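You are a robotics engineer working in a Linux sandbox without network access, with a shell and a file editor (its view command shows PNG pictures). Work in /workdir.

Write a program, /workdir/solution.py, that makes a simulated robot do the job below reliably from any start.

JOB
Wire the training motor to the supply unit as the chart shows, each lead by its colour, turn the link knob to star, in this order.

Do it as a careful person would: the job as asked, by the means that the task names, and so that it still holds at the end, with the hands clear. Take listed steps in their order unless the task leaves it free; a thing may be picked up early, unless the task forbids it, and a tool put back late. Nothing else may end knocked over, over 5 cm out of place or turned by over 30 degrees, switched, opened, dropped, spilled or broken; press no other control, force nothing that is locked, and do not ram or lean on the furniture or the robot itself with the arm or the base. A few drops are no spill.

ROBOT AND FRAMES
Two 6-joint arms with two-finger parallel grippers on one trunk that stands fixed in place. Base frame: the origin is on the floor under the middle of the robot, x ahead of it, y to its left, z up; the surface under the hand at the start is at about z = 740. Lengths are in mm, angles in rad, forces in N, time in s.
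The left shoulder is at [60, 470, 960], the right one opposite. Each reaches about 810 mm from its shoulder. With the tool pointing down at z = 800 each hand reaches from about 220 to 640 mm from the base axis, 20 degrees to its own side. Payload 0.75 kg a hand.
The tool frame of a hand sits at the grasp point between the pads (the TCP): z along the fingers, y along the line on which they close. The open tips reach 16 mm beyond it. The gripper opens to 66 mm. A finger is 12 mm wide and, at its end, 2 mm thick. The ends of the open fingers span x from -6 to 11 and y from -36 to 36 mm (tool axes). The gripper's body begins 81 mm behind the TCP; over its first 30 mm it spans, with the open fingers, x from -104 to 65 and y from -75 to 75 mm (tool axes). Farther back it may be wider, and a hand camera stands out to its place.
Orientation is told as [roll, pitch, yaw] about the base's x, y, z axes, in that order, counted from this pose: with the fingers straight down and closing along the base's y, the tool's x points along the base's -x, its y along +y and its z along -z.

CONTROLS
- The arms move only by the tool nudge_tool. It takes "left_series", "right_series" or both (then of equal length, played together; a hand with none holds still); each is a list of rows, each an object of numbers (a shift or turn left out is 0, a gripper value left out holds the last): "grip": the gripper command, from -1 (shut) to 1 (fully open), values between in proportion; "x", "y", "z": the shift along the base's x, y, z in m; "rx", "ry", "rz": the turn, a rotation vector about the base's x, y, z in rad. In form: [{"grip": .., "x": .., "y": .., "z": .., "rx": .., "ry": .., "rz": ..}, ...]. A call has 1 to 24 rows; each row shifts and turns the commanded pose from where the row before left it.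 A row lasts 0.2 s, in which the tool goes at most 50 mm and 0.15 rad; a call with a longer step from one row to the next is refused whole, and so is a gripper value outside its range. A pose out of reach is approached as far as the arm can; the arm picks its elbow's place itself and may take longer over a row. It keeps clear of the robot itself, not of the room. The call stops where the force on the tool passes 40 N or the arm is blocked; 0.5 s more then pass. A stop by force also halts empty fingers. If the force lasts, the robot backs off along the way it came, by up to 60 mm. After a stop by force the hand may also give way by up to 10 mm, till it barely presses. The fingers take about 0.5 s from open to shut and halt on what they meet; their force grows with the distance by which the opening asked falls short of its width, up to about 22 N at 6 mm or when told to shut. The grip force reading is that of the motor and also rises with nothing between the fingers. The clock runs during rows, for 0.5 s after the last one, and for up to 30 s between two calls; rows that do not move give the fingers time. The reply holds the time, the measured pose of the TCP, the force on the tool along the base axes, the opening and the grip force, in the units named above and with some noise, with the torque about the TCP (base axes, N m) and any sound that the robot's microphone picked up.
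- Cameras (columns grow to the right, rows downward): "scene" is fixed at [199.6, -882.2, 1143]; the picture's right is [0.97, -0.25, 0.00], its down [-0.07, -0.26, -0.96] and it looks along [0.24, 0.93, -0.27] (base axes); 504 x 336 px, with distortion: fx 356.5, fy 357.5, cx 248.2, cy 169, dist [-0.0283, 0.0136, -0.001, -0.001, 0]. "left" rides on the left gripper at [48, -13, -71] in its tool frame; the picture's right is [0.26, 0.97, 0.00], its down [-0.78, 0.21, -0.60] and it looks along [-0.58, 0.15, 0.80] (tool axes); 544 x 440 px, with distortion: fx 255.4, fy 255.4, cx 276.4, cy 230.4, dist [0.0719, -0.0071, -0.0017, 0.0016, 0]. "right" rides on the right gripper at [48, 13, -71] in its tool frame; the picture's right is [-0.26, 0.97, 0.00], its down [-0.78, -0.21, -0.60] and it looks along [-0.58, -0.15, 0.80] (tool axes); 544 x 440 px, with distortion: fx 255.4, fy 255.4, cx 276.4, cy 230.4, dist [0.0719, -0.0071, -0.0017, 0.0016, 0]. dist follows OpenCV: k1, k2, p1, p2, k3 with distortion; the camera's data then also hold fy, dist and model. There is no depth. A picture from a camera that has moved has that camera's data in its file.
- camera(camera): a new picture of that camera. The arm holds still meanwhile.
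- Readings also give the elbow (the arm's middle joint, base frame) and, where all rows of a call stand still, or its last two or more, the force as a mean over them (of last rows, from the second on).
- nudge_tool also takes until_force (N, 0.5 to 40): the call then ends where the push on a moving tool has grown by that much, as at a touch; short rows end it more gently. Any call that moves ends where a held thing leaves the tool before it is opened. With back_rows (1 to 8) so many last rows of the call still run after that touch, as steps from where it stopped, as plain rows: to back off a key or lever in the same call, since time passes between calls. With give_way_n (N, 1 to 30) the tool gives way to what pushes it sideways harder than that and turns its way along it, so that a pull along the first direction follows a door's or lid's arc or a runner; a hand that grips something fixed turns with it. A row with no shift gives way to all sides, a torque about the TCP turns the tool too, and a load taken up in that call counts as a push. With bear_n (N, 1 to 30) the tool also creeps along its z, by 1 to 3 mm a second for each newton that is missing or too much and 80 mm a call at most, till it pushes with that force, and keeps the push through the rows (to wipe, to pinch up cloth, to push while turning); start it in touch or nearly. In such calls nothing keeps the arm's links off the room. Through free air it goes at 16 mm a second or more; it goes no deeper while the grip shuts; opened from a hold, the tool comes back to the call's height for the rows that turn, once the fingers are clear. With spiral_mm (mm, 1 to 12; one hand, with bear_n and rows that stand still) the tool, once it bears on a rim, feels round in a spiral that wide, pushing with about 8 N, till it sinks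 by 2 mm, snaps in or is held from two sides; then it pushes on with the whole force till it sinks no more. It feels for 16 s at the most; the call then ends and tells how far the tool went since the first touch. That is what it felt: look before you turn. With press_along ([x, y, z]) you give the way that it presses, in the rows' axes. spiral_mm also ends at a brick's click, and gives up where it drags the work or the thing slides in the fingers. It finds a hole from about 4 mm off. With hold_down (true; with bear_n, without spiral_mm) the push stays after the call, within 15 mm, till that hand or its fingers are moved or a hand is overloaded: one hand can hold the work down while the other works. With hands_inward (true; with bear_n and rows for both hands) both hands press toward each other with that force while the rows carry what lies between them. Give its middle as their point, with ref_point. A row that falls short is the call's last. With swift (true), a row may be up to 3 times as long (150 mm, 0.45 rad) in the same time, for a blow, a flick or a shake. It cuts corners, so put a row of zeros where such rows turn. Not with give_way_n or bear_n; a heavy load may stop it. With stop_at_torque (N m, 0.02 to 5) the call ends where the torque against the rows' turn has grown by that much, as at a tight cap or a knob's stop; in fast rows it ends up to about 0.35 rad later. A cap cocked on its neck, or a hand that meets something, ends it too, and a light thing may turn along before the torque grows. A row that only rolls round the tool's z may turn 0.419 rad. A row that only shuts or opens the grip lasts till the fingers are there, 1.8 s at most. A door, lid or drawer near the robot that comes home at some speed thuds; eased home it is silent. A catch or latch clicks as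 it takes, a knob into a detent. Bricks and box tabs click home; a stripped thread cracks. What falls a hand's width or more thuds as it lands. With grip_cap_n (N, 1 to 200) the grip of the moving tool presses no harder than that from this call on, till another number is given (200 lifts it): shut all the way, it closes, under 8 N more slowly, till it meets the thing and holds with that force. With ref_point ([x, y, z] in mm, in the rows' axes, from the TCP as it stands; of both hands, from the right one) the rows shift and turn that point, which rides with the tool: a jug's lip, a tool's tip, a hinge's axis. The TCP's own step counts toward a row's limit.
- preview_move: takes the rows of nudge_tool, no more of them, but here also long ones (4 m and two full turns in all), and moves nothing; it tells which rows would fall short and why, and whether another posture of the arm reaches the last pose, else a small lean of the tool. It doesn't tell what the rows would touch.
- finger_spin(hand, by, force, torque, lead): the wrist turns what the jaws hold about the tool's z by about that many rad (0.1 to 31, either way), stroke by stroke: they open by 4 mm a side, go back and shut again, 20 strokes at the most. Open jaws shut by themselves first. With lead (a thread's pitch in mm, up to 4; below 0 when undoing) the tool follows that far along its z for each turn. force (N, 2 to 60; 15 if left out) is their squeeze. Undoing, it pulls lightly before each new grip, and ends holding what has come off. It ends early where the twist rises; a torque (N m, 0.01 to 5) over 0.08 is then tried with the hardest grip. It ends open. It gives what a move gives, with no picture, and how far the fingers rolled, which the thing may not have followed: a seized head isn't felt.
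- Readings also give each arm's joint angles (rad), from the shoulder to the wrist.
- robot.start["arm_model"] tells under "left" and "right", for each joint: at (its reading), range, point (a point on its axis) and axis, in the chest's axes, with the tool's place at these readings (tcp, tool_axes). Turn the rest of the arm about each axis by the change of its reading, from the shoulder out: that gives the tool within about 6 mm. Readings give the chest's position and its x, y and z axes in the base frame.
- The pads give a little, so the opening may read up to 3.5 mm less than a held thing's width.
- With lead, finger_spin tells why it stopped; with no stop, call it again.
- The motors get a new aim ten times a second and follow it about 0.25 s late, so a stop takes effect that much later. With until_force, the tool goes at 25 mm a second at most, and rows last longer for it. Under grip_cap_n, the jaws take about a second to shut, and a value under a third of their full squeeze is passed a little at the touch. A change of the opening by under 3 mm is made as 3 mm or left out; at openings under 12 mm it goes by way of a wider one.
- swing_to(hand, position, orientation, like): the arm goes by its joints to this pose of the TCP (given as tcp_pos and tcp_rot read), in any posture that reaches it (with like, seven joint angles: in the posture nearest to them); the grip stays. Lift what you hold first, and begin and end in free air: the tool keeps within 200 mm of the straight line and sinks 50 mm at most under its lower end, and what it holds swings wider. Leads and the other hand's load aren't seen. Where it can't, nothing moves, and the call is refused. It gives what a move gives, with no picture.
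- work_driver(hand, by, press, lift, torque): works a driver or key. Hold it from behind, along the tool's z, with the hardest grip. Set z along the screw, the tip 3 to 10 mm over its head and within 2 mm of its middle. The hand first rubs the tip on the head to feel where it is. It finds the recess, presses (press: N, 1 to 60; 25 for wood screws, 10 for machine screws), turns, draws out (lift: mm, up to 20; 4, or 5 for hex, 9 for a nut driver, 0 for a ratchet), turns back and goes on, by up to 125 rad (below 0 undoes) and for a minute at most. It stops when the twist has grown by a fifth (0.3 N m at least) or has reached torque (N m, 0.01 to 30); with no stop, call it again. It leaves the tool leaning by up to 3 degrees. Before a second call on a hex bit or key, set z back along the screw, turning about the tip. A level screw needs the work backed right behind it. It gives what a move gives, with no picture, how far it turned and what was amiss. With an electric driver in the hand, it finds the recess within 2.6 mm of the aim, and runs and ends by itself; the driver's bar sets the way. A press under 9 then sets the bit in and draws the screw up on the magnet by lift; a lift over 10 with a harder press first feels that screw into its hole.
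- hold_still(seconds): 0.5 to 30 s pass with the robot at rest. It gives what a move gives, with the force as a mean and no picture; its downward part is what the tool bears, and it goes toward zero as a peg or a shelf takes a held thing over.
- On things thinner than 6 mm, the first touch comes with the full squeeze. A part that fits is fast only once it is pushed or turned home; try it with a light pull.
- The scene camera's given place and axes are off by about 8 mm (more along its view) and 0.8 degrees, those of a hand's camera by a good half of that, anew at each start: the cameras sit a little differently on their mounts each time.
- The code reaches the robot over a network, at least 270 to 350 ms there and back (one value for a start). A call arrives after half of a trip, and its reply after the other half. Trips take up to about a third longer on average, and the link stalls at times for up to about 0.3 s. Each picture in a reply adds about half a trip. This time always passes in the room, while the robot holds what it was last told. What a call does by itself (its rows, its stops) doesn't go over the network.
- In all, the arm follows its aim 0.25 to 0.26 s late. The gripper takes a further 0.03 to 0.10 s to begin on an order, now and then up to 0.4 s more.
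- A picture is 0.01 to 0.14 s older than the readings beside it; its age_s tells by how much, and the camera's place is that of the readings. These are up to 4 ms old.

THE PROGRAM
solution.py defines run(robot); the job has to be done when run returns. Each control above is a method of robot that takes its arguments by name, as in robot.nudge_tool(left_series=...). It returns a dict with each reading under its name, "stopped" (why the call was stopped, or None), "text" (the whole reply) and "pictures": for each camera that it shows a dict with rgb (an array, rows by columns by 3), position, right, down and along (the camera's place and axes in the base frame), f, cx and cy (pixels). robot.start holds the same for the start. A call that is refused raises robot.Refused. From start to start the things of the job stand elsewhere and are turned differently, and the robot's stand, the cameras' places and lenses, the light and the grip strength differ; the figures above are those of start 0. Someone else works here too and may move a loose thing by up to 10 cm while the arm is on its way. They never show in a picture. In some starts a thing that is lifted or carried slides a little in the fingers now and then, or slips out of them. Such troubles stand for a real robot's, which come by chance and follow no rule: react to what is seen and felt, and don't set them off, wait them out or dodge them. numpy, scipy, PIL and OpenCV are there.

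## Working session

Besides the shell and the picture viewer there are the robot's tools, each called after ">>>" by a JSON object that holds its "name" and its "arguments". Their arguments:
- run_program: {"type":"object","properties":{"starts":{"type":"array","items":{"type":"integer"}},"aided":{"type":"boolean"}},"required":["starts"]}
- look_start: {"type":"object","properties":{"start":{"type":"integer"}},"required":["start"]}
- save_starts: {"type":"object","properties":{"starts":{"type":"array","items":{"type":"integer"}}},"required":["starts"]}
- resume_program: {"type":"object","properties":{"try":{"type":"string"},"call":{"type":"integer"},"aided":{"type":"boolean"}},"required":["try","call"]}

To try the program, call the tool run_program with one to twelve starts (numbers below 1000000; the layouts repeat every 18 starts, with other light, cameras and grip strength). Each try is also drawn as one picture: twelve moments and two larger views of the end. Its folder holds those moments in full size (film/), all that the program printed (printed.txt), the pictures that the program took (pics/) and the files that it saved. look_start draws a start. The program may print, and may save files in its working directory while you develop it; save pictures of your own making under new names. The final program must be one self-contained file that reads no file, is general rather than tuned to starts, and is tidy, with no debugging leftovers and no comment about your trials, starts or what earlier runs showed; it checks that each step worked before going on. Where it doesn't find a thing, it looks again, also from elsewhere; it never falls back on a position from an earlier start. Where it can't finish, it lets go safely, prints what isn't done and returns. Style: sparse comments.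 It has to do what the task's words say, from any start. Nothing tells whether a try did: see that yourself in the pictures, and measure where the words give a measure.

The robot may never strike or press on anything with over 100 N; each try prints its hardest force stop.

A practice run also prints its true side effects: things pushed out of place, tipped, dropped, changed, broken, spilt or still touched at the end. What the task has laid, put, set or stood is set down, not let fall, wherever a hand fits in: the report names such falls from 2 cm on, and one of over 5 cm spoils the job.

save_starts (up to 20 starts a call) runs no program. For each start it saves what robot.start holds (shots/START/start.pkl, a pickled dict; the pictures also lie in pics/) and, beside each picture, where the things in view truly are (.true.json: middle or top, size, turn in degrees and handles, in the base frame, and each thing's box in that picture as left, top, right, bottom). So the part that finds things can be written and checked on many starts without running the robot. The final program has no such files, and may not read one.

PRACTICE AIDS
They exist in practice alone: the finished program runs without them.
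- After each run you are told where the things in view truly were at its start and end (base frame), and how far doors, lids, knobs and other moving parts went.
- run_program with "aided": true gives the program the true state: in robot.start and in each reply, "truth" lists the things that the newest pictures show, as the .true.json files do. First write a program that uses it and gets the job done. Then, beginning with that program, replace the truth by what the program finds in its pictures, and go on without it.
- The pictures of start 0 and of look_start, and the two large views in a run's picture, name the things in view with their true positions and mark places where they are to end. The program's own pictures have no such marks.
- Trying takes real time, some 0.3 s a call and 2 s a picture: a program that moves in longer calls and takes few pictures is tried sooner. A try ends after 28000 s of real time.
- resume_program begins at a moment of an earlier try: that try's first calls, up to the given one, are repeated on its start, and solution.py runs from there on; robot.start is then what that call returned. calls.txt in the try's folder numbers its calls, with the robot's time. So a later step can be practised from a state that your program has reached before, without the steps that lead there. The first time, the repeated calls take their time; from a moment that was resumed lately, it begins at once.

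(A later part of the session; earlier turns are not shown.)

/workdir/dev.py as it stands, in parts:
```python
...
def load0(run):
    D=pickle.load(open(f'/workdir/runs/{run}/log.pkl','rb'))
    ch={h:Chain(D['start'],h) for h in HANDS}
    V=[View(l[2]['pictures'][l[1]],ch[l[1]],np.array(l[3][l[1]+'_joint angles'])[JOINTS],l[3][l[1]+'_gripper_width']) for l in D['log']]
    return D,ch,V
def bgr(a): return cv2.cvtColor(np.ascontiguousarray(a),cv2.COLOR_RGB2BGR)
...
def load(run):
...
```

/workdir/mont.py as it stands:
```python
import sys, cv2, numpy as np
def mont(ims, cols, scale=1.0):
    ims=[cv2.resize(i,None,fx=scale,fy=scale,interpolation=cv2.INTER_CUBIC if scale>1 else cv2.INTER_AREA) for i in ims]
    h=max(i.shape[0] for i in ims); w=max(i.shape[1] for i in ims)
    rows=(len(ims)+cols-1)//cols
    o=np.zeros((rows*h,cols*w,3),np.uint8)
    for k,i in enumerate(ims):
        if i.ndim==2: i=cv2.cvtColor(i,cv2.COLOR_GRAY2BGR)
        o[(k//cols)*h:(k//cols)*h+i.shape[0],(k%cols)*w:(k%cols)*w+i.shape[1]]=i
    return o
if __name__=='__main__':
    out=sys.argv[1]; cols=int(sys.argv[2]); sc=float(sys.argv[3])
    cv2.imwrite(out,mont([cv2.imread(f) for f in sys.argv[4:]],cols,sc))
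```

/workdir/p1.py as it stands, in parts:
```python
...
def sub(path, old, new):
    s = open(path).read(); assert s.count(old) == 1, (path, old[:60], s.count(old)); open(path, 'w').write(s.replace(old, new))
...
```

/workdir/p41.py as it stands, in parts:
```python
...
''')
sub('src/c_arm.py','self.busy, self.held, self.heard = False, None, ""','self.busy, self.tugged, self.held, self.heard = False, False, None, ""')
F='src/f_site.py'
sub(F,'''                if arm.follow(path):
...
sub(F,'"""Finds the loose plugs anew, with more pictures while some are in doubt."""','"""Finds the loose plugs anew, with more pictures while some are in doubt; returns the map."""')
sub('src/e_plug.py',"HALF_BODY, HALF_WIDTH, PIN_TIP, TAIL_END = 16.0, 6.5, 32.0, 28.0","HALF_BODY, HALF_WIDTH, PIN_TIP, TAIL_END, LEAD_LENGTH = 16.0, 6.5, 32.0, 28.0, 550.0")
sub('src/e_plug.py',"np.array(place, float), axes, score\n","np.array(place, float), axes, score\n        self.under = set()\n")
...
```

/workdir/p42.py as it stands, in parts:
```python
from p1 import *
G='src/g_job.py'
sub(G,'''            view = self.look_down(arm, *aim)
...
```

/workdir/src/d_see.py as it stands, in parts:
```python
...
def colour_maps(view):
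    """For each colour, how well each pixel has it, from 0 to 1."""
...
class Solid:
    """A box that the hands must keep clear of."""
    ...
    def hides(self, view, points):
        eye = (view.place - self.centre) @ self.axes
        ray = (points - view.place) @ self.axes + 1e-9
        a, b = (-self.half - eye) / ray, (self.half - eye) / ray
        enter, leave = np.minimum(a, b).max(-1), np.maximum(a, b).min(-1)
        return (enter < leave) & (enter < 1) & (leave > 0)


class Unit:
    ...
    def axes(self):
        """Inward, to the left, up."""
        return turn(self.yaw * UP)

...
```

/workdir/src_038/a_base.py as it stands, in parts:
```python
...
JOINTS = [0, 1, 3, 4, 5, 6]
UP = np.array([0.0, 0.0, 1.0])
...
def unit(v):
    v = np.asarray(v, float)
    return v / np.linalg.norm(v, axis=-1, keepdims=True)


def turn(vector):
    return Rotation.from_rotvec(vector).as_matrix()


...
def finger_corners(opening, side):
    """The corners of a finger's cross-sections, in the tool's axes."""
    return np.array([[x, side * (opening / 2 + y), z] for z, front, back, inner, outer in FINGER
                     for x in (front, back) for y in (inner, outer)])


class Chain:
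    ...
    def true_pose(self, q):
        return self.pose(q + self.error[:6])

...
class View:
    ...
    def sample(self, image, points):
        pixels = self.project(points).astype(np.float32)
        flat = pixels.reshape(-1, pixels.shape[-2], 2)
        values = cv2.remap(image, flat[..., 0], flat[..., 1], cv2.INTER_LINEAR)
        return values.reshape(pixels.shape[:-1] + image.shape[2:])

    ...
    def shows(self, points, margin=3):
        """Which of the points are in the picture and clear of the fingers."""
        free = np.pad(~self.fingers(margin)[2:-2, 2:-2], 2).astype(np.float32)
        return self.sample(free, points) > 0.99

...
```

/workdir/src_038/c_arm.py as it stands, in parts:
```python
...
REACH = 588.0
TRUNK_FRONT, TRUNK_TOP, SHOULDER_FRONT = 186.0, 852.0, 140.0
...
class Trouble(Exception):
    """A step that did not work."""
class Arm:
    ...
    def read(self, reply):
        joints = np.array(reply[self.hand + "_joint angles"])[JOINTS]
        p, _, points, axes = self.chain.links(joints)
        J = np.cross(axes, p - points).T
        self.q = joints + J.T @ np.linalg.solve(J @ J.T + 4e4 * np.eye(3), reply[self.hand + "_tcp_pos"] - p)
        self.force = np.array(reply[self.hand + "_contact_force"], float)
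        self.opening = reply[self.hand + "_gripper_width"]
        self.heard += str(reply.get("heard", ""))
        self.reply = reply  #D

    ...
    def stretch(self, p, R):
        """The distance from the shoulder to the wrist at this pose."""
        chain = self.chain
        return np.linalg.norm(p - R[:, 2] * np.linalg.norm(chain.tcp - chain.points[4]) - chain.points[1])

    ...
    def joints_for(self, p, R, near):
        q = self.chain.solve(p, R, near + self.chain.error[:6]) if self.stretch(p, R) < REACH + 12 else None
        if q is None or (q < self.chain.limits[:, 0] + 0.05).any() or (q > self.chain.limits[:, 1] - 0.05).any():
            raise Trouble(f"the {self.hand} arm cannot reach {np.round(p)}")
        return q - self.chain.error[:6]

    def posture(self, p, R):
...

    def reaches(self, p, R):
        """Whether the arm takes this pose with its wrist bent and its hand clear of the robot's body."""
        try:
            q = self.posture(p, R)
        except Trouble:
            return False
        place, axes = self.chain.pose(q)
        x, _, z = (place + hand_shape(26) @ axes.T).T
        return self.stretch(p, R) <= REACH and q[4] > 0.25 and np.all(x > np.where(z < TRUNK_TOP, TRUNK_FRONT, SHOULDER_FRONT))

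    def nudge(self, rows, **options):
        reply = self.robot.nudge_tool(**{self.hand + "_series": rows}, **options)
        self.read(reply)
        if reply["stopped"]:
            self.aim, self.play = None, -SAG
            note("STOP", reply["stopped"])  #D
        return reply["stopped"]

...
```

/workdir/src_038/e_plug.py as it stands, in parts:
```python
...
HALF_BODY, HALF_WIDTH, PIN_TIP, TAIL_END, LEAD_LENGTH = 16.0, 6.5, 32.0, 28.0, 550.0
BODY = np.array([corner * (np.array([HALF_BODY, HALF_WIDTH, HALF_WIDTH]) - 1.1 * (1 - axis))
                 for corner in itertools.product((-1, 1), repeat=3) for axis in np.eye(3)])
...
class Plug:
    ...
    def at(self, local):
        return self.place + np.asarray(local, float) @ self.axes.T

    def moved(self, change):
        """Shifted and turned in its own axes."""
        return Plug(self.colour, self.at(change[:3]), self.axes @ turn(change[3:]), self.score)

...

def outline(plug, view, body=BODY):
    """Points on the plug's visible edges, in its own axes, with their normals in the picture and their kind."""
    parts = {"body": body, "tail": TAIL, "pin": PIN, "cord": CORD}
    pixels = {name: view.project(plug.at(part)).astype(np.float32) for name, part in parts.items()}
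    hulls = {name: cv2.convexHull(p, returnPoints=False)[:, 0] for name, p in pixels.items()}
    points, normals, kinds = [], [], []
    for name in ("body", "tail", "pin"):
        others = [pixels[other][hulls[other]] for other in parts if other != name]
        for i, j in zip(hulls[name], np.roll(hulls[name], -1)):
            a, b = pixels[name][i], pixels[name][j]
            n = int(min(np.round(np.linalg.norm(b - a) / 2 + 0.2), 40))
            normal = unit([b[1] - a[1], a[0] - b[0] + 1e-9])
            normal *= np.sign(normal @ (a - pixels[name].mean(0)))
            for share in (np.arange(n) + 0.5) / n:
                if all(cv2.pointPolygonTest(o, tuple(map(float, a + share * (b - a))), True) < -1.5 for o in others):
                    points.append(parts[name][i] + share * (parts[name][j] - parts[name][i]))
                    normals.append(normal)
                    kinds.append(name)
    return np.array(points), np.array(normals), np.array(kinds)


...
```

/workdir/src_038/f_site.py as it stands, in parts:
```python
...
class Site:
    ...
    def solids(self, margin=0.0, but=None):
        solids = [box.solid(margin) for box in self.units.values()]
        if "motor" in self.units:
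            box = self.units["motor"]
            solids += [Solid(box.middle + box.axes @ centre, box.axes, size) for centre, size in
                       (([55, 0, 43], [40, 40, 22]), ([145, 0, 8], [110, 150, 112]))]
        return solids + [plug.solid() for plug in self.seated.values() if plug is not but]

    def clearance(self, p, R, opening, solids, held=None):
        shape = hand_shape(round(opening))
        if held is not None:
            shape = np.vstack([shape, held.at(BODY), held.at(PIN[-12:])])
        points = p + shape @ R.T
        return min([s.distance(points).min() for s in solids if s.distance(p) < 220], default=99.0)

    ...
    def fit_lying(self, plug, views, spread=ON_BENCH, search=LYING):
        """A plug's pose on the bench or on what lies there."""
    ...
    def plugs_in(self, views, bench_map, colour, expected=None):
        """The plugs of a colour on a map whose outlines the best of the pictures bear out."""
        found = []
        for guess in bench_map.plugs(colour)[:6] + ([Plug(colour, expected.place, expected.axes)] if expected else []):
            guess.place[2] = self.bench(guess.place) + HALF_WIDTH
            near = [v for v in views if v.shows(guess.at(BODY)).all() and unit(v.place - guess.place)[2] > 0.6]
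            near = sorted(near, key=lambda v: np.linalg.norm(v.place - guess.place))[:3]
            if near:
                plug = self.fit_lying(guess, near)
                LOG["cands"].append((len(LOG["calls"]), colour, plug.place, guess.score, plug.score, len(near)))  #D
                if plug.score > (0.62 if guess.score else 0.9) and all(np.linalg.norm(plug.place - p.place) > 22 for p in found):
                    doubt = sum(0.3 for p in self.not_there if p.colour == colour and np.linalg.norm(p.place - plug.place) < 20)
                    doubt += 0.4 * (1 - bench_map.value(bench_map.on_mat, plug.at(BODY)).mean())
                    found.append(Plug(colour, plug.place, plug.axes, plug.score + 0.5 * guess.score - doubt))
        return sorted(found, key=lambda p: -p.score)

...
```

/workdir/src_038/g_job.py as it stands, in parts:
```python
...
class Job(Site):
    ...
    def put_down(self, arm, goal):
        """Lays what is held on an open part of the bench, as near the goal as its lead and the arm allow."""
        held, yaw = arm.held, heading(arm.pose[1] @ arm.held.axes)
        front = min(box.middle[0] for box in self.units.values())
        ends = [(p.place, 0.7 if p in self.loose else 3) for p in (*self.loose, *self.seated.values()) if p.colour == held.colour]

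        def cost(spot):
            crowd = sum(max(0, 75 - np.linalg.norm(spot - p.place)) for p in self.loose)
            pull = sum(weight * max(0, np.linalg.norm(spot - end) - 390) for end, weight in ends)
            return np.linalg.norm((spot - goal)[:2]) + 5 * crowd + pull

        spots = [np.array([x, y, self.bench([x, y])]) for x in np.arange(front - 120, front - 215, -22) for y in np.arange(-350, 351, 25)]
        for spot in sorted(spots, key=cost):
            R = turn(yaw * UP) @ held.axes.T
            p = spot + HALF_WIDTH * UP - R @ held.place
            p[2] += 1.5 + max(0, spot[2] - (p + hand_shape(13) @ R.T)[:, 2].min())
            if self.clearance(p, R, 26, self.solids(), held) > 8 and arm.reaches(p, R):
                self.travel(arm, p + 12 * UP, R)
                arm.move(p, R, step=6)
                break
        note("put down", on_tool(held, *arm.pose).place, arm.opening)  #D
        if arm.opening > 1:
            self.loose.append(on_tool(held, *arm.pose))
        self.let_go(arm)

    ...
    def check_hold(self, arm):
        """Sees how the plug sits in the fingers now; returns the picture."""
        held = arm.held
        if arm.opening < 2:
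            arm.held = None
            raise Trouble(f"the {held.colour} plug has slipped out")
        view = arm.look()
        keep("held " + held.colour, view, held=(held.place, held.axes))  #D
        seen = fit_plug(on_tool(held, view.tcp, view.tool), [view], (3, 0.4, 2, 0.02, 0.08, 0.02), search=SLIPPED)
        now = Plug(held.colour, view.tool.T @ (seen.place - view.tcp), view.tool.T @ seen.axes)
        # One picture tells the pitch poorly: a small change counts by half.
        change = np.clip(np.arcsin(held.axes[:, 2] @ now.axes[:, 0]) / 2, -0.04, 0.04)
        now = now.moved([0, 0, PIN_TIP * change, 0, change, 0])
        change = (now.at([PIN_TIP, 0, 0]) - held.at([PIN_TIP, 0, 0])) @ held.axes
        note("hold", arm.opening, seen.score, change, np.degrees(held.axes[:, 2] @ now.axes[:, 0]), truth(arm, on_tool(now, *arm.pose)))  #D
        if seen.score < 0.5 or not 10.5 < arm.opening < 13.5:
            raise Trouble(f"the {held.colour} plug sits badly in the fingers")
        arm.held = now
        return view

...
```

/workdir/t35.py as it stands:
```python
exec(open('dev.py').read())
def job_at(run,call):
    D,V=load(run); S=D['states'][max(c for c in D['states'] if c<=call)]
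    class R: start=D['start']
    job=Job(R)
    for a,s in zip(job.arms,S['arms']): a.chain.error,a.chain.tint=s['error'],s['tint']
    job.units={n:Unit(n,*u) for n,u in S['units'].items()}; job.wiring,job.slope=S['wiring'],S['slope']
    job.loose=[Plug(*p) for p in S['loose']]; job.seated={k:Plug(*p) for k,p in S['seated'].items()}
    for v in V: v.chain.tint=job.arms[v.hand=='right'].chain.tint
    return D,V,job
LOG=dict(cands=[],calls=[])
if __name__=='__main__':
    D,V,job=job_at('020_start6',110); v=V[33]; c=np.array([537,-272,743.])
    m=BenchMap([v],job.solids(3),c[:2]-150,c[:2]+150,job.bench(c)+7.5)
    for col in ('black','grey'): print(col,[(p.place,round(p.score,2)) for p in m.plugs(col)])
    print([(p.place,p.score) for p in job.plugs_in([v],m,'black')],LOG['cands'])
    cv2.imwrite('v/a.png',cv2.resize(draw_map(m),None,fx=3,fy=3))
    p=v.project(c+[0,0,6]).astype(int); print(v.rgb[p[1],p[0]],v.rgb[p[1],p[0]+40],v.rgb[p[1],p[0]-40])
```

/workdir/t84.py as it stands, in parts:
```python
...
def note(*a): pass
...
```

```bash
cd /workdir && cat > t85.py <<'E'
exec(open('t35.py').read().split("if __name__")[0])
D,V,job=job_at('038_start48',277)
print(job.arms[1].chain.limits.T)
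for i in (60,61,63,65,70,74): print(i,V[i].tag,V[i].q,V[i].tcp)
E
python t85.py; grep -h -E "TROUBLE|STOP|RAKE|DRAW|DEFER|MISSED|RESEAT" runs/038_start*/log.txt | cut -c1-150; sed -n '/TASK/,$p' runs/038_start109/log.txt | grep -v -E "  in |  push|ring|view" | cut -c1-200
```

```text
[[-3.05 -1.82  0.03 -3.05 -1.83 -3.05]
 [ 3.05  1.22  3.11  3.05  2.2   3.05]]
60 above black [ 0.76  0.86  0.81 -0.04  1.49  2.89] [471.27 -87.88 882.75]
61 near black [ 0.82  1.13  0.65 -0.22  1.59  2.98] [ 464.75 -102.58  778.79]
63 near black [ 0.73  0.89  1.11 -0.03  1.14  2.87] [ 468.55 -110.11  778.79]
65 near black [ 0.9   1.15  0.61 -0.11  1.66 -2.88] [411.89 -63.18 778.36]
70 near black [ 0.89  1.15  0.62 -0.11  1.66 -2.88] [410.22 -66.97 778.18]
74 near grey [ 0.83  0.42  2.05  0.4   0.54 -1.19] [ 295.63 -149.8   781.68]
[267] STOP stopped in row 11 (right hand): the force on the tool passed its limit at 40 N (the readings are from after the stop); the commanded pose i
[267] TROUBLE the right hand met something on its way
[276] TROUBLE the green plug is not seen where it was
[346] TROUBLE the black plug is not seen where it was
[437] TROUBLE the fingers do not get down beside the grey plug
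[448] TROUBLE the fingers do not get down beside the grey plug
[181] MISSED
[182] STOP stopped in row 2 (left hand): it sank and bears again, or is held from two sides; the commanded pose is now the measured one
[275] DEFER {'blue'}
[85] STOP stopped in row 5 (left hand): the arm was blocked; the commanded pose is now the measured one
[91] RESEAT supply green 4.44 right
[119] TROUBLE the fingers do not get down beside the black plug
[131] TROUBLE the fingers do not get down beside the black plug
[175] DEFER {'brown'}
[252] DEFER {'blue'}
[338] MISSED
[339] STOP stopped in row 2 (right hand): it sank and bears again, or is held from two sides; the commanded pose is now the measured one
[178] TROUBLE the fingers do not get down beside the black plug
[277] TROUBLE the right arm cannot reach [ 468. -106.  772.]
[301] TROUBLE the right arm cannot reach [413. -67. 777.]
[339] TROUBLE the right arm cannot reach [411. -70. 776.]
[388] MISSED again 15.52 8.38
[410] RESEAT motor grey 0.0 right
[62] TASK green supply left 15.0 [447.6  295.71 743.06] 
[64] grasp left 0.0 0.39 (True, array([-4. ,  0. , -2.8]), array([15.,  0.]), 26)
[67] near [446.14 296.68 742.74] 5.74 [0.17 2.69] 1.0 1.0 T[441 307 746] e[ 4.4 -2.4 -3.2]
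[71]   down [ 0.52  0.32 -0.29] [ 0.2 -1.   4.5]
[72] shut 12.0 [-2.38 -0.   13.74] 15.05 T[439 306 747] e[ 4.9 -1.5 -4.2]
[75] hold 12.0 0.98 [1.32 0.54 1.35] 0.65 T[486  -1 784] e[ 4.5 -4.2 -2.6]
[89] SEATED supply green T[522   0 788] t90
[89] TASK blue supply left 15.0 [527.3  237.99 744.  ] 
[92] grasp left 0.0 inf None
[92] grasp left 0.0 3.48 (True, array([-4. ,  0. , -2.8]), array([0., 0.]), 26)
[92] grasp right 0.0 inf None
[95] near [526.56 238.33 742.37] 5.27 [ 0.47 -0.7 ] 1.0 1.0 T[522 250 746] e[ 4.2 -3.7 -3.6]
[99]   down [-1.25 -0.    0.53] [-8.   4.5  2.7]
[100] shut 12.0 [-3.81  0.   13.54] -0.39 T[523 249 747] e[ 3.7 -2.7 -4.6]
[103] put down [391.   199.57 745.92] 11.8
[105] TASK blue supply left 15.0 [391.   199.57 745.92] 
[108] grasp left 0.0 1.41 (True, array([-8. ,  0. , -2.8]), array([15.,  0.]), 26)
[111] near [387.8  208.69 744.88] 7.7 [0.09 1.51] 1.0 1.0 T[380 219 747] e[ 3.7 -3.5 -2.1]
[115]   down [-0.06  0.62 -0.35] [ 0.1 -1.   2.4]
[116] shut 12.0 [-6.42 -0.   14.45] 15.01 T[380 219 747] e[ 3.3 -3.7 -2.1]
[119] hold 11.8 1.0 [ 2.21 -0.67 -0.38] -0.03 T[489  34 786] e[ 4.3 -3.7 -2.1]
[131] SEATED supply blue T[522  40 788] t90
[131] TASK black supply left 15.0 [515.51 104.86 742.41] ASIDE
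[134] grasp left 0.0 inf None
[134] grasp left 0.0 9.32 (True, array([-4. ,  0. , -1.2]), array([  0., -22.]), 22)
[134] grasp right 0.0 inf None
[137] near [513.43 102.95 742.84] 5.49 [-0.3  -0.46] 0.98 0.97 T[511 114 746] e[ 3.4 -3.1 -3.2]
[142]   down [ 0.5  -1.29  1.21] [ 2.8 -2.9  5.5]
[143] shut 14.3 [-1.46  0.   15.87] -0.08 T[511 114 747] e[ 4.3 -3.2 -3.8]
[146] put down [391.79 199.62 746.77] 12.0
[148] TASK grey supply left 15.0 [394.91 287.89 743.42] 
[151] grasp left 0.0 0.38 (True, array([-4. ,  0. , -2.8]), array([15.,  0.]), 26)
[154] near [392.57 289.26 742.14] 5.11 [0.33 1.69] 0.95 0.95 T[390 298 746] e[ 5.  -1.1 -3.8]
[158]   down [ 0.02 -0.03  0.82] [ 0.7 -2.5  6.3]
[159] shut 11.8 [-2.24 -0.   15.22] 15.18 T[388 300 748] e[ 4.3 -2.2 -5.8]
[162] hold 11.8 1.0 [ 2.18 -0.02  5.73] 4.29 T[488  75 786] e[ 6.  -3.2 -1.9]
[164] hold 11.8 1.0 [-0.66 -0.45 -1.14] -0.22 T[484  73 783] e[ 5.6 -3.2 -3. ]
[182] SEATED supply grey T[522  80 788] t89
[182] TASK brown supply left 15.0 [397.01 124.36 745.52] 
[185] grasp left 0.03 1.84 (True, array([-4. ,  0. , -1.2]), array([15.,  0.]), 26)
[188] near [396.97 125.98 742.4 ] 5.07 [-0.42  1.54] 0.98 0.97 T[395 135 746] e[ 3.  -1.1 -3.7]
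[193]   down [ 0.8   0.2  -0.48] [-3.   3.2  5.5]
[194] shut 12.0 [-1.85 -0.   15.16] 15.32 T[392 135 747] e[ 3.3 -0.8 -4.6]
[197] hold 11.8 1.0 [0.48 0.25 2.15] 0.99 T[487 153 790] e[ 6.6 -3.4 -2.8]
[209] SEATED supply brown T[522 160 788] t90
[209] TASK black supply left 15.0 [391.79 199.62 746.77] 
[212] grasp left 0.0 0.38 (True, array([-4. ,  0. , -2.8]), array([15.,  0.]), 26)
[215] near [393.47 201.33 743.64] 6.45 [-0.23  2.15] 1.0 1.0 T[388 212 746] e[ 4.3 -2.8 -2.4]
[219]   down [-0.09 -0.23  0.62] [ 0.8 -1.4  2.5]
[220] shut 11.8 [-2.27  0.   14.63] 14.64 T[389 212 747] e[ 3.4 -2.7 -3.4]
[223] hold 11.8 1.0 [2.43 0.35 0.91] 0.49 T[488 116 786] e[ 5.8 -3.  -3.2]
[236] SEATED supply black T[522 120 788] t90
[258] loose brown[ 364 -282]1.66 black[ 483 -296]1.40 grey[ 393 -126]1.53 blue[ 394 -281]1.65 green[ 517 -253]1.64
[258] TASK green motor right 15.0 [ 517.47 -253.41  745.26] 
[260] grasp right 0.0 inf None
[260] grasp left 0.0 inf None
[260] grasp right 0.0 8.42 (array([ 498.04, -215.44,  740.51]), array([ 0,  0, -3]), array([20., 10.]), 20)
[266] pinched [-0.29  3.88  4.66] 3.6 [-8.4 -4.1  8.4]
[267] STOP stopped in row 11 (right hand): the force on the tool passed its limit at 40 N (the readings are from after the stop); the commanded pose is now the measured one
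[267] TROUBLE the right hand met something on its way
[269] put down [ 417.68 -196.63  749.38] 5.2
[271] TASK green motor right 15.0 [ 417.68 -196.63  749.38] 
[276] TROUBLE the green plug is not seen where it was
[297] loose brown[ 362 -281]1.26 black[ 405 -129]1.30 grey[ 405 -129]1.42 blue[ 386 -301]1.56 green[ 394 -325]1.41
[297] TASK green motor right 15.0 [ 394.57 -325.85  747.32] 
[300] grasp right 0.0 0.39 (True, array([-4. ,  0. , -2.8]), array([15.,  0.]), 26)
[303] near [ 395.33 -327.03  746.31] 8.15 [-11.09  -0.54] 0.99 0.97 T[ 396 -330  748] e[ 3.2 -3.9 -3.2]
[307]   down [-0.16  1.09 -0.31] [-5.1 -1.7  2.5]
[308] shut 12.0 [-1.87 -0.   14.06] 15.07 T[ 397 -329  748] e[ 3.2 -4.3 -3.2]
[311] hold 11.8 1.0 [ 1.21 -0.15  1.75] 1.03 T[484 -85 784] e[ 5.3 -3.4 -2.5]
[324] SEATED motor green T[522 -90 788] t90
[324] TASK grey motor right 15.0 [ 405.59 -129.81  747.17] ASIDE
[327] grasp right 0.0 inf None
[327] grasp left 0.0 8.16 (True, array([-11. ,   0. ,  -1.2]), array([30., 12.]), 22)
[327] grasp right 0.0 4.27 (True, array([-4. ,  0. , -1.2]), array([15.,  0.]), 26)
[330] near [ 403.93 -131.33  743.23] 5.43 [ 0.02 -0.95] 0.87 0.89 T[ 400 -135  747] e[ 2.6 -4.2 -3.8]
[335]   down [ 0.85  0.28 -1.01] [-0.5 -1.4  3.1]
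[336] shut 12.0 [-0.76 -0.   14.22] 15.32 T[ 400 -144  750] e[ 3.   4.7 -6.8]
[339] put down [ 415.27 -222.62  747.98] 11.8
[341] TASK black motor right 15.0 [ 405.06 -129.12  745.2 ] 
[346] TROUBLE the black plug is not seen where it was
[367] loose brown[ 365 -282]1.64 black[ 265 -282]1.01 grey[ 415 -230]1.48 blue[ 385 -301]1.65
[367] TASK black motor right 15.0 [ 265.57 -282.94  745.42] 
[370] grasp right 0.0 3.92 (True, array([-8. ,  0. , -1.2]), array([15., -8.]), 26)
[373] near [ 266.44 -282.03  744.2 ] 6.1 [-0.45  0.55] 0.8 0.68 T[ 259 -285  746] e[ 2.6 -3.4 -1.9]
[377]   down [-0.14 -0.78 -0.2 ] [1.4 1.  3.4]
[378] shut 12.0 [-4.89  0.   15.9 ] 15.14 T[ 259 -286  748] e[ 2.2 -2.1 -3.8]
[381] hold 12.0 0.95 [ 4.03 -0.1   2.51] 0.78 T[ 487 -125  787] e[ 6.1 -3.9 -2.9]
[395] SEATED motor black T[ 522 -130  788] t91
[395] TASK brown motor right 15.0 [ 365.3  -282.86  745.53] 
[398] grasp right 0.0 0.38 (True, array([-4. ,  0. , -2.8]), array([15.,  0.]), 26)
[401] near [ 365.18 -282.41  745.23] 7.14 [-1.4  -2.27] 1.0 1.0 T[ 358 -287  746] e[ 3.1 -2.3 -1. ]
[405]   down [0.92 0.36 0.43] [0.9 2.3 1.7]
[406] shut 12.0 [-1.31 -0.   14.19] 14.98 T[ 359 -287  747] e[ 2.6 -2.6 -2. ]
[409] hold 12.0 1.0 [ 3.33 -0.06  0.24] 0.67 T[ 489 -167  785] e[ 5.2 -2.9 -2.8]
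[421] SEATED motor brown T[ 522 -170  788] t91
[421] TASK grey motor right 15.0 [ 415.42 -230.93  747.58] 
[427] grasp right 0.0 0.38 (True, array([-4. ,  0. , -2.8]), array([15.,  0.]), 26)
[431] near [ 453.98 -195.4   743.48] 5.57 [-1.14 -0.17] 0.79 0.88 T[ 454 -198  746] e[ 3.5 -4.6 -2.7]
[436]   down [2.47 3.09 3.46] [-0.4 -2.5 10.2]
[437] TROUBLE the fingers do not get down beside the grey plug
[437] TASK grey motor right 15.0 [ 451.31 -192.45  744.12] 
[440] grasp right 0.0 3.19 (True, array([-4. ,  0. , -2.8]), array([15.,  0.]), 26)
[443] near [ 455.73 -201.07  743.41] 5.49 [-1.28 -0.4 ] 0.94 1.0 T[ 455 -203  747] e[ 4.6 -5.1 -3.8]
[447]   down [-4.66  3.22  3.6 ] [-6.2  0.2  9.4]
[448] TROUBLE the fingers do not get down beside the grey plug
[448] TASK grey motor right 15.0 [ 455.11 -200.03  742.64] 
[451] grasp right 0.0 6.15 (True, array([-1. ,  0. , -2.8]), array([15.,  0.]), 22)
[451] grasp left 0.0 inf None
[451] grasp right 0.0 6.56 (array([ 418.4 , -137.67,  740.42]), array([ 0,  0, -3]), array([0., 0.]), 20)
[454] near [ 453.88 -200.94  744.41] 6.48 [-1.36 -0.59] 0.93 0.92 T[ 454 -204  747] e[ 3.7 -4.  -2.8]
[458]   down [ 0.64 -0.17 -0.39] [-0.1  0.3  2.2]
[459] shut 11.8 [ 1.66  0.   12.56] 15.08 T[ 455 -204  747] e[ 2.7 -4.  -2.8]
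[462] hold 11.8 0.98 [ 2.01 -0.03  0.01] 0.33 T[ 486 -201  789] e[ 4.9 -3.3 -2.3]
[475] SEATED motor grey T[ 522 -210  788] t90
[475] TASK blue motor right 15.0 [ 386.   -301.78  745.51] 
[478] grasp right 0.0 1.3 (True, array([-4. ,  0. , -2.8]), array([15., -8.]), 26)
[481] near [ 385.46 -301.76  744.76] 6.64 [-0.98 -0.07] 1.0 1.0 T[ 376 -304  746] e[ 2.5 -1.8 -1.4]
[486]   down [-0.39  0.06  0.6 ] [1.2 1.1 1.6]
[487] shut 12.0 [-2.3  -0.   14.67] 14.89 T[ 376 -304  748] e[ 2.7 -2.  -3.4]
[491] hold 11.8 1.0 [3.96 0.13 3.39] 1.9 T[ 489 -243  789] e[ 4.8 -3.  -1.8]
[506] SEATED motor blue T[ 522 -250  788] t89
[509] inspect motor brown 0 0.98 [ 0.31  0.55 -0.04] T[ 521 -170  788] t90
[509] inspect motor grey None 0.88 [-0.3   0.08 -0.33] T[ 522 -210  788] t90
[509] inspect motor black None 1.0 [ 1.5   0.54 -0.24] T[ 522 -130  788] t90
[509] inspect motor blue None 1.0 [ 0.34 -0.36  0.04] T[ 522 -250  788] t89
[509] inspect motor green None 0.98 [ 0.7  0.4 -0. ] T[522 -90 788] t90
[512] inspect supply grey 0 0.7 [0.11 0.09 0.05] T[522  80 788] t90
[512] inspect supply blue None 0.97 [ 0.59  0.12 -0.02] T[522  40 788] t91
[512] inspect supply black None 0.94 [0.73 0.51 0.02] T[521 120 788] t90
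[512] inspect supply green None 0.99 [ 0.6  -0.16  0.1 ] T[522   0 788] t90
[512] inspect supply brown None 0.93 [ 0.2  -0.01 -0.01] T[522 160 788] t90
[515] knob [ 0.5 -2. ] 49.21 0.47 -0.4
[515]   truth [-45.0]
[521]   pinch 8.0 [-2.79 -0.42 -3.89] 10.8 [ 1.4 -0.1  3.4]
[522]   turned [-2.57  4.47 -3.48] 11.1 [ 9.9  5.7 -6.5] [-0.41, 0.13, 0.62] snapclick [45.0]
[527] knob [ 1.   -0.25] -43.82 0.47 -0.32
[527]   truth [45.0]
```

```bash
cd /workdir && for r in runs/030_start* runs/032_start* runs/038_start*; do grep -B8 "do not get down" $r/log.txt | grep -E "grasp|near \[|down \[|view.*near" | cut -c1-170 | sed "s|^|${r:5} |"; done
```

```text
030_start19 [184] put down [390.73 199.55 747.32] 11.8
030_start19 [189] grasp left 0.0 3.03 (True, array([-4. ,  0. , -1.2]), array([ 15., -14.]), 26)
030_start19 [192] view 43 near black
030_start19 [192] near [446.63 103.08 741.53] 3.02 [ 2.84 -0.79] 0.95 0.95 T[442 111 746] e[ 1.5 -0.6 -4.1]
030_start19 [197]   down [ 0.12 -0.67  3.9 ] [-9.   8.2 11.8]
032_start48 [426] grasp left 0.0 3.23 (True, array([-1. ,  0. , -2.8]), array([15., -8.]), 26)
032_start48 [429] view 128 near black
032_start48 [429] near [503.68 389.67 744.88] 5.09 [ 1.25 -0.29] 0.99 0.99 T[507 394 746] e[-2.8  3.6 -0.9]
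032_start48 [434]   down [-0.88 -0.4   2.59] [-7.2 -0.4 11.1]
032_start49 [120] grasp left 0.0 1.23 (True, array([-4. ,  0. , -2.8]), array([15., -8.]), 26)
032_start49 [123] view 35 near black
032_start49 [123] near [460.57  86.02 744.65] 4.07 [ 1.53 -0.04] 1.0 1.0 T[458  93 746] e[ 2.7  1.  -1.1]
032_start49 [128]   down [ 0.75 -3.24  3.02] [-9.9  9.9  4.5]
032_start49 [132] grasp left 0.0 4.09 (True, array([-1. ,  0. , -2.8]), array([15., -8.]), 26)
032_start49 [135] view 37 near black
032_start49 [135] near [460.7   85.8  745.02] 4.44 [1.21 0.22] 0.99 1.0 T[458  93 746] e[ 2.8  0.8 -0.8]
032_start49 [140]   down [-1.05  0.61  2.54] [-6.8  5.3  8.5]
038_start109 [427] grasp right 0.0 0.38 (True, array([-4. ,  0. , -2.8]), array([15.,  0.]), 26)
038_start109 [431] view 97 near grey
038_start109 [431] near [ 453.98 -195.4   743.48] 5.57 [-1.14 -0.17] 0.79 0.88 T[ 454 -198  746] e[ 3.5 -4.6 -2.7]
038_start109 [436]   down [2.47 3.09 3.46] [-0.4 -2.5 10.2]
038_start109 [440] grasp right 0.0 3.19 (True, array([-4. ,  0. , -2.8]), array([15.,  0.]), 26)
038_start109 [443] view 99 near grey
038_start109 [443] near [ 455.73 -201.07  743.41] 5.49 [-1.28 -0.4 ] 0.94 1.0 T[ 455 -203  747] e[ 4.6 -5.1 -3.8]
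038_start109 [447]   down [-4.66  3.22  3.6 ] [-6.2  0.2  9.4]
038_start148 [111] grasp right 0.0 2.98 (True, array([-4. ,  0. , -1.2]), array([15.,  8.]), 26)
038_start148 [114] view 34 near black
038_start148 [114] near [ 424.97 -328.87  743.75] 4.58 [ 1.18 -0.21] 1.0 1.0 T[ 431 -332  746] e[-7.1 -4.8 -2.1]
038_start148 [118]   down [-1.84  0.37  3.92] [-1.7  0.6  8.8]
038_start148 [122] grasp right 0.0 5.82 (True, array([-1. ,  0. , -1.2]), array([15.,  8.]), 26)
038_start148 [122] grasp left 0.0 inf None
038_start148 [122] grasp right 0.0 6.85 (array([ 432.05, -280.51,  741.67]), array([ 0,  0, -3]), array([ 0., 10.]), 20)
038_start148 [125] view 36 near black
038_start148 [125] near [ 424.93 -328.61  743.78] 4.61 [0.85 0.08] 1.0 1.0 T[ 431 -332  746] e[-7.1 -4.5 -2.1]
038_start148 [130]   down [-1.9  -0.12  2.63] [-3.2  1.3 14.6]
038_start48 [169] grasp left 0.0 3.05 (True, array([-1. ,  0. , -2.8]), array([15., -8.]), 26)
038_start48 [172] view 41 near black
038_start48 [172] near [503.22 389.77 744.95] 5.12 [ 1.5 -0.7] 1.0 1.0 T[507 394 746] e[-3.2  3.8 -0.8]
038_start48 [177]   down [-1.61 -1.44  2.36] [ 2.1 -2.   8.4]
```

```bash
cd /workdir && cat > t86.py <<'E'
exec(open('dev.py').read())
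ims=[]
for a in sys.argv[1:]:
    run,i=a.split(':'); D,V=load(run); v=V[int(i)]; im=bgr(v.rgb); cv2.putText(im,a,(4,16),0,.6,(0,0,255),2); ims.append(im[:330,60:480])
    for c in range(v.call,v.call+6):
        n,k,o=D['calls'][c]
        if n=='nudge_tool':
            q=np.array(o[v.hand+'_joint angles'])[JOINTS]; p,R=v.chain.true_pose(q)
            tips=[(p+finger_corners(o[v.hand+'_gripper_width'],s)[:4]@R.T)[:,2].min() for s in (1,-1)]
            print(a,c,p,np.array(tips),o[v.hand+'_contact_force'],[ (t['name'],np.round(t['centre'],1)) for t in o['truth'] if 'plug' in t['name'] and np.linalg.norm(t['centre']-p)<50])
cv2.imwrite('v/a.png',mont(ims,3,1))
E
python t86.py 038_start148:34 038_start48:41 032_start49:35 030_start19:43 038_start109:97 038_start109:99
```

```text
038_start148:34 114 [ 425.   -319.44  773.55] [758.26 754.26] [-5.1, -4.0, 2.3] [('black plug', array([ 431., -332.,  746.]))]
038_start148:34 115 [ 424.85 -319.58  768.07] [752.83 748.75] [2.2, 0.2, 2.1] [('black plug', array([ 431., -332.,  746.])), ('blue plug', array([ 384., -307.,  746.]))]
038_start148:34 116 [ 424.22 -320.39  763.  ] [747.76 743.67] [1.5, 0.3, 3.6] [('black plug', array([ 431., -332.,  746.])), ('blue plug', array([ 384., -307.,  746.]))]
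038_start148:34 117 [ 424.37 -320.48  762.23] [747.  742.9] [-1.7, 0.6, 8.8] [('black plug', array([ 431., -332.,  746.])), ('blue plug', array([ 384., -307.,  746.]))]
038_start148:34 118 [ 420.58 -314.48  787.66] [772.38 768.38] [-0.2, -0.6, -5.2] [('black plug', array([ 431., -332.,  746.]))]
038_start148:34 119 [ 413.79 -307.96  876.79] [860.71 860.85] [7.7, 3.2, -2.0] []
038_start48:41 172 [500.52 383.02 771.36] [752.09 756.01] [-6.3, 4.1, 2.8] [('black plug', array([507., 394., 746.]))]
038_start48:41 173 [498.76 383.5  765.49] [746.25 750.12] [-0.7, 1.2, 2.6] [('black plug', array([507., 394., 746.]))]
038_start48:41 174 [501.93 383.32 762.82] [743.51 747.52] [-6.5, 2.4, 2.5] [('black plug', array([507., 394., 746.]))]
038_start48:41 175 [502.54 384.63 760.85] [741.49 745.63] [-1.3, -1.5, 7.2] [('black plug', array([507., 394., 746.]))]
038_start48:41 176 [502.54 384.63 760.85] [741.48 745.64] [2.1, -2.0, 8.4] [('black plug', array([507., 394., 746.]))]
038_start48:41 177 [495.81 381.13 785.03] [765.82 769.63] [6.6, -1.4, -5.3] [('black plug', array([507., 394., 746.]))]
032_start49:35 123 [458.41  76.   773.61] [754.29 758.33] [-6.4, 7.9, 1.6] [('black plug', array([458.,  93., 746.]))]
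032_start49:35 124 [457.37  77.17 765.35] [746.09 749.97] [-2.5, 3.6, 2.5] [('black plug', array([458.,  93., 746.]))]
032_start49:35 125 [456.11  77.84 760.83] [741.6  745.44] [10.0, -12.8, -4.0] [('black plug', array([458.,  93., 746.]))]
032_start49:35 126 [456.46  77.79 760.77] [741.44 745.51] [5.9, -9.4, 4.9] [('black plug', array([458.,  93., 746.]))]
032_start49:35 127 [462.2   80.38 761.54] [742.14 746.4 ] [-9.9, 9.9, 4.5] [('black plug', array([458.,  93., 746.]))]
032_start49:35 128 [460.35  76.58 784.49] [765.14 769.25] [2.3, -1.2, -4.7] [('black plug', array([458.,  93., 746.]))]
030_start19:43 192 [446.2  91.5 769.9] [749.3  756.33] [-9.6, 11.3, 3.1] [('black plug', array([442., 111., 746.]))]
030_start19:43 193 [447.41  91.29 766.68] [746.17 753.  ] [-9.5, 10.3, 2.5] [('black plug', array([442., 111., 746.]))]
030_start19:43 194 [447.17  95.28 761.02] [740.45 747.4 ] [1.4, -2.2, 2.8] [('black plug', array([442., 111., 746.]))]
030_start19:43 195 [446.54  96.   759.06] [738.52 745.4 ] [4.4, -7.0, 10.8] [('black plug', array([442., 111., 746.]))]
030_start19:43 196 [446.62  95.88 759.26] [738.72 745.62] [-9.0, 8.2, 11.8] [('black plug', array([442., 111., 746.]))]
030_start19:43 197 [442.08  87.9  776.19] [755.73 762.36] [-1.0, 1.6, -3.6] [('black plug', array([442., 111., 746.]))]
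038_start109:97 431 [ 448.45 -184.43  771.55] [754.41 754.29] [-0.4, 0.7, 3.8] [('grey plug', array([ 454., -198.,  746.]))]
038_start109:97 432 [ 450.39 -184.85  768.56] [751.48 751.24] [1.2, 3.1, 6.4] [('grey plug', array([ 454., -198.,  746.]))]
038_start109:97 433 [ 451.63 -187.37  764.83] [747.7  747.52] [-3.0, -2.6, 8.9] [('grey plug', array([ 454., -198.,  746.]))]
038_start109:97 434 [ 455.92 -191.18  760.55] [743.5  743.13] [-1.9, -1.0, 9.9] [('grey plug', array([ 457., -205.,  748.]))]
038_start109:97 435 [ 454.77 -191.34  759.96] [742.83 742.66] [-0.4, -2.5, 10.2] [('grey plug', array([ 457., -205.,  748.]))]
038_start109:97 436 [ 446.08 -187.33  780.53] [763.06 763.55] [2.6, 1.2, -4.4] [('grey plug', array([ 455., -203.,  747.]))]
038_start109:99 443 [ 448.64 -190.73  769.57] [752.32 752.41] [0.7, 1.3, 2.7] [('grey plug', array([ 455., -203.,  747.]))]
038_start109:99 444 [ 450.2  -190.32  767.94] [750.82 750.66] [-0.1, 2.6, 4.9] [('grey plug', array([ 455., -203.,  747.]))]
038_start109:99 445 [ 451.77 -191.34  763.99] [746.91 746.67] [-0.2, 2.6, 6.1] [('grey plug', array([ 455., -203.,  747.]))]
038_start109:99 446 [ 453.18 -190.75  759.93] [742.82 742.62] [-6.2, 0.2, 9.4] [('grey plug', array([ 455., -203.,  747.]))]
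038_start109:99 447 [ 451.46 -194.09  783.75] [766.47 766.62] [1.0, 0.6, -3.7] [('grey plug', array([ 454., -204.,  747.]))]
038_start109:99 448 [ 437.   -193.38  874.35] [858.18 858.43] [6.4, 6.0, -3.0] []
```

View /workdir/v/a.png

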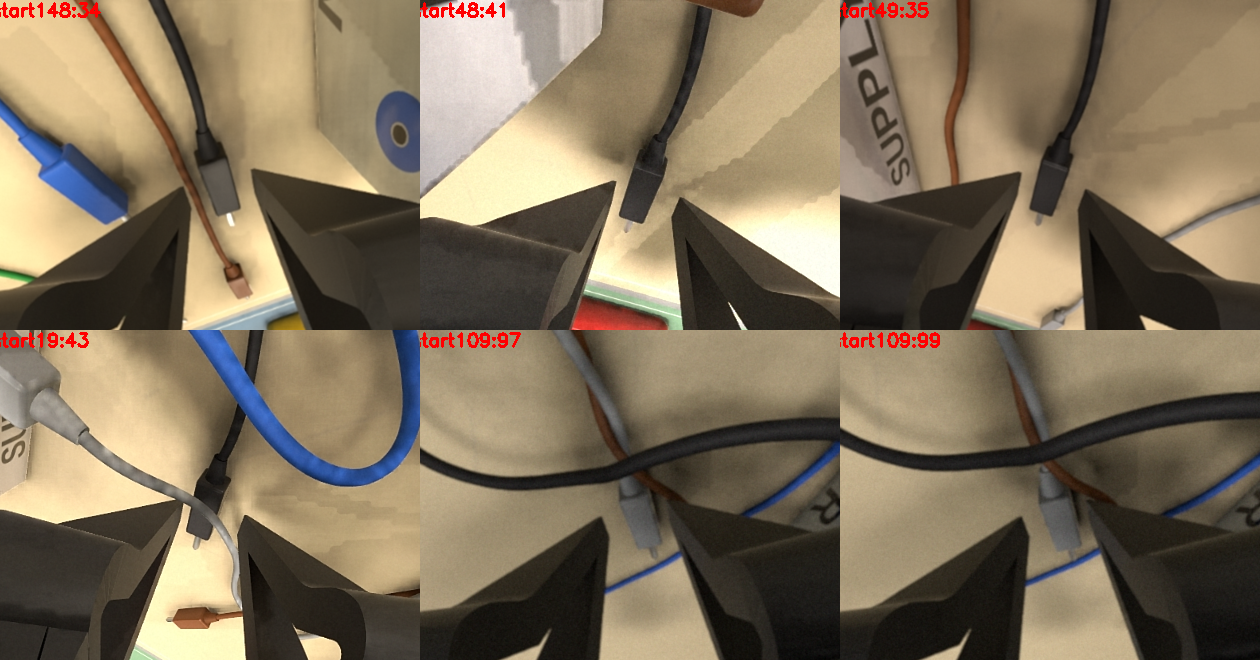

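```bash
cd /workdir && python - <<'E'
from p1 import *
sub('src/e_plug.py','''def outline(plug, view, body=BODY):''','''def back_to_front(plug, view):
    """Whether the end that is taken for the pin is as thick as a tail, and the other one is not."""
    side, widths = unit(np.cross(plug.axes[:, 0], plug.place - view.place)), []
    body = Solid(plug.place, plug.axes, [2 * HALF_BODY, 2 * HALF_WIDTH + 1, 2 * HALF_WIDTH + 1])
    for end in (-1, 1):
        lines = plug.at([[[end * x, 0, 0]] for x in range(18, 23)]) + np.arange(-7, 7.1, 0.5)[:, None] * side
        lines = lines[view.shows(lines).all(1) & ~body.hides(view, lines).any(1)]
        if not len(lines):
            return False
        own = view.sample(colour_maps(view)[plug.colour], lines)
        own = np.maximum(own - np.minimum(own[:, :3].mean(1), own[:, -3:].mean(1))[:, None], 0)
        widths.append(np.median(0.5 * own.sum(1) / np.maximum(own.max(1), 0.3)))
    return widths[0] < 5 and widths[1] > 6


def outline(plug, view, body=BODY):''')
sub('src/f_site.py','''                plug = self.fit_lying(guess, near)
''','''                plug = self.fit_lying(guess, near)
                if back_to_front(plug, near[0]):
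                    note("FLIP", colour, plug.place, plug.score)  #D
                    plug = self.fit_lying(plug.moved([0, 0, 0, 0, 0, np.pi]), near)
''')
sub('src/g_job.py','if seen.score < 0.5 or not 10.5 < arm.opening < 13.5:','if seen.score < 0.7 or not 10.5 < arm.opening < 13.5:')
sub('src/c_arm.py','''        if q is None or (q < self.chain.limits[:, 0] + 0.05).any() or (q > self.chain.limits[:, 1] - 0.05).any():
            raise Trouble(f"the {self.hand} arm cannot reach {np.round(p)}")
        return q - self.chain.error[:6]
''','''        if q is None or np.min((q - self.chain.error[:6] - self.chain.limits.T) * [[1], [-1]]) < 0.02:
            raise Trouble(f"the {self.hand} arm cannot reach {np.round(p)}")
        return q - self.chain.error[:6]
''')
sub('src/c_arm.py','''    def reaches(self, p, R):
        """Whether the arm takes this pose with its wrist bent and its hand clear of the robot's body."""''','''    def reaches(self, p, R, roll=2.85):
        """Whether the arm takes this pose with its wrist bent and rolled no farther, and its hand clear of the robot's body."""''')
sub('src/c_arm.py','''        return self.stretch(p, R) <= REACH and q[4] > 0.25 and np.all(x > np.where(z < TRUNK_TOP, TRUNK_FRONT, SHOULDER_FRONT))''',
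'''        clear = np.all(x > np.where(z < TRUNK_TOP, TRUNK_FRONT, SHOULDER_FRONT))
        return clear and self.stretch(p, R) <= REACH and q[4] > 0.25 and abs(q[5]) < roll''')
sub('src/g_job.py','''        for spot in sorted(spots, key=cost):
            R = turn(yaw * UP) @ held.axes.T
''','''        for spot, twist in itertools.product(sorted(spots, key=cost), (0, 0.6, -0.6)):
            R = turn((yaw + twist) * UP) @ held.axes.T
''')
sub('src/g_job.py','''            if self.clearance(p, R, 26, self.solids(), held) > 8 and arm.reaches(p, R):''','''            if self.clearance(p, R, 26, self.solids(), held) > 8 and arm.reaches(p, R, 2.45):''')
E
grep -n "def reseat" -A 24 src/g_job.py
```

```text
444:    def reseat(self, name, colour):
445-        """Grips a plug that stands out of its socket and pushes it in."""
446-        home, gap = self.seated.pop((name, colour)), self.standing_out[name, colour]
447-        hands = sorted(self.hands_for(name, colour), key=lambda hand: abs(hand[0].chain.points[1, 1] - home.place[1]))
448-        arm, pitch = hands[self.pushed_again[name, colour] // 2 % len(hands)]
449-        self.pushed_again[name, colour] += 1
450-        held = Grasp(pitch=pitch).hold(colour)
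451-        pose = self.socket_pose(arm, name, colour, held)
452-        self.seated[name, colour] = home
453-        note("RESEAT", name, colour, gap, arm.hand)  #D
454-        R = pose[1]
455-        p = home.at([-gap, 0, 0]) - R @ held.place
456-        arm.grip(22)
457-        self.travel(arm, p - 24 * R[:, 2], R)
458-        for back in (12, 5, 0):
459-            arm.move(p - back * R[:, 2], R)
460-        arm.grip(0)
461-        arm.held, arm.heard = held, ""
462-        if 10.5 < arm.opening < 18:
463-            self.push_home(arm, name, R, 18 if 0 < gap < LOOSE_GAP else 30)
464-        self.leave_plug(arm, name)
465-
466-    def inward(self, name):
467-        """On which side of a unit the other one stands: 1 for its left."""
468-        return np.sign(np.mean([box.middle[1] for box in self.units.values()]) - self.units[name].middle[1])
```

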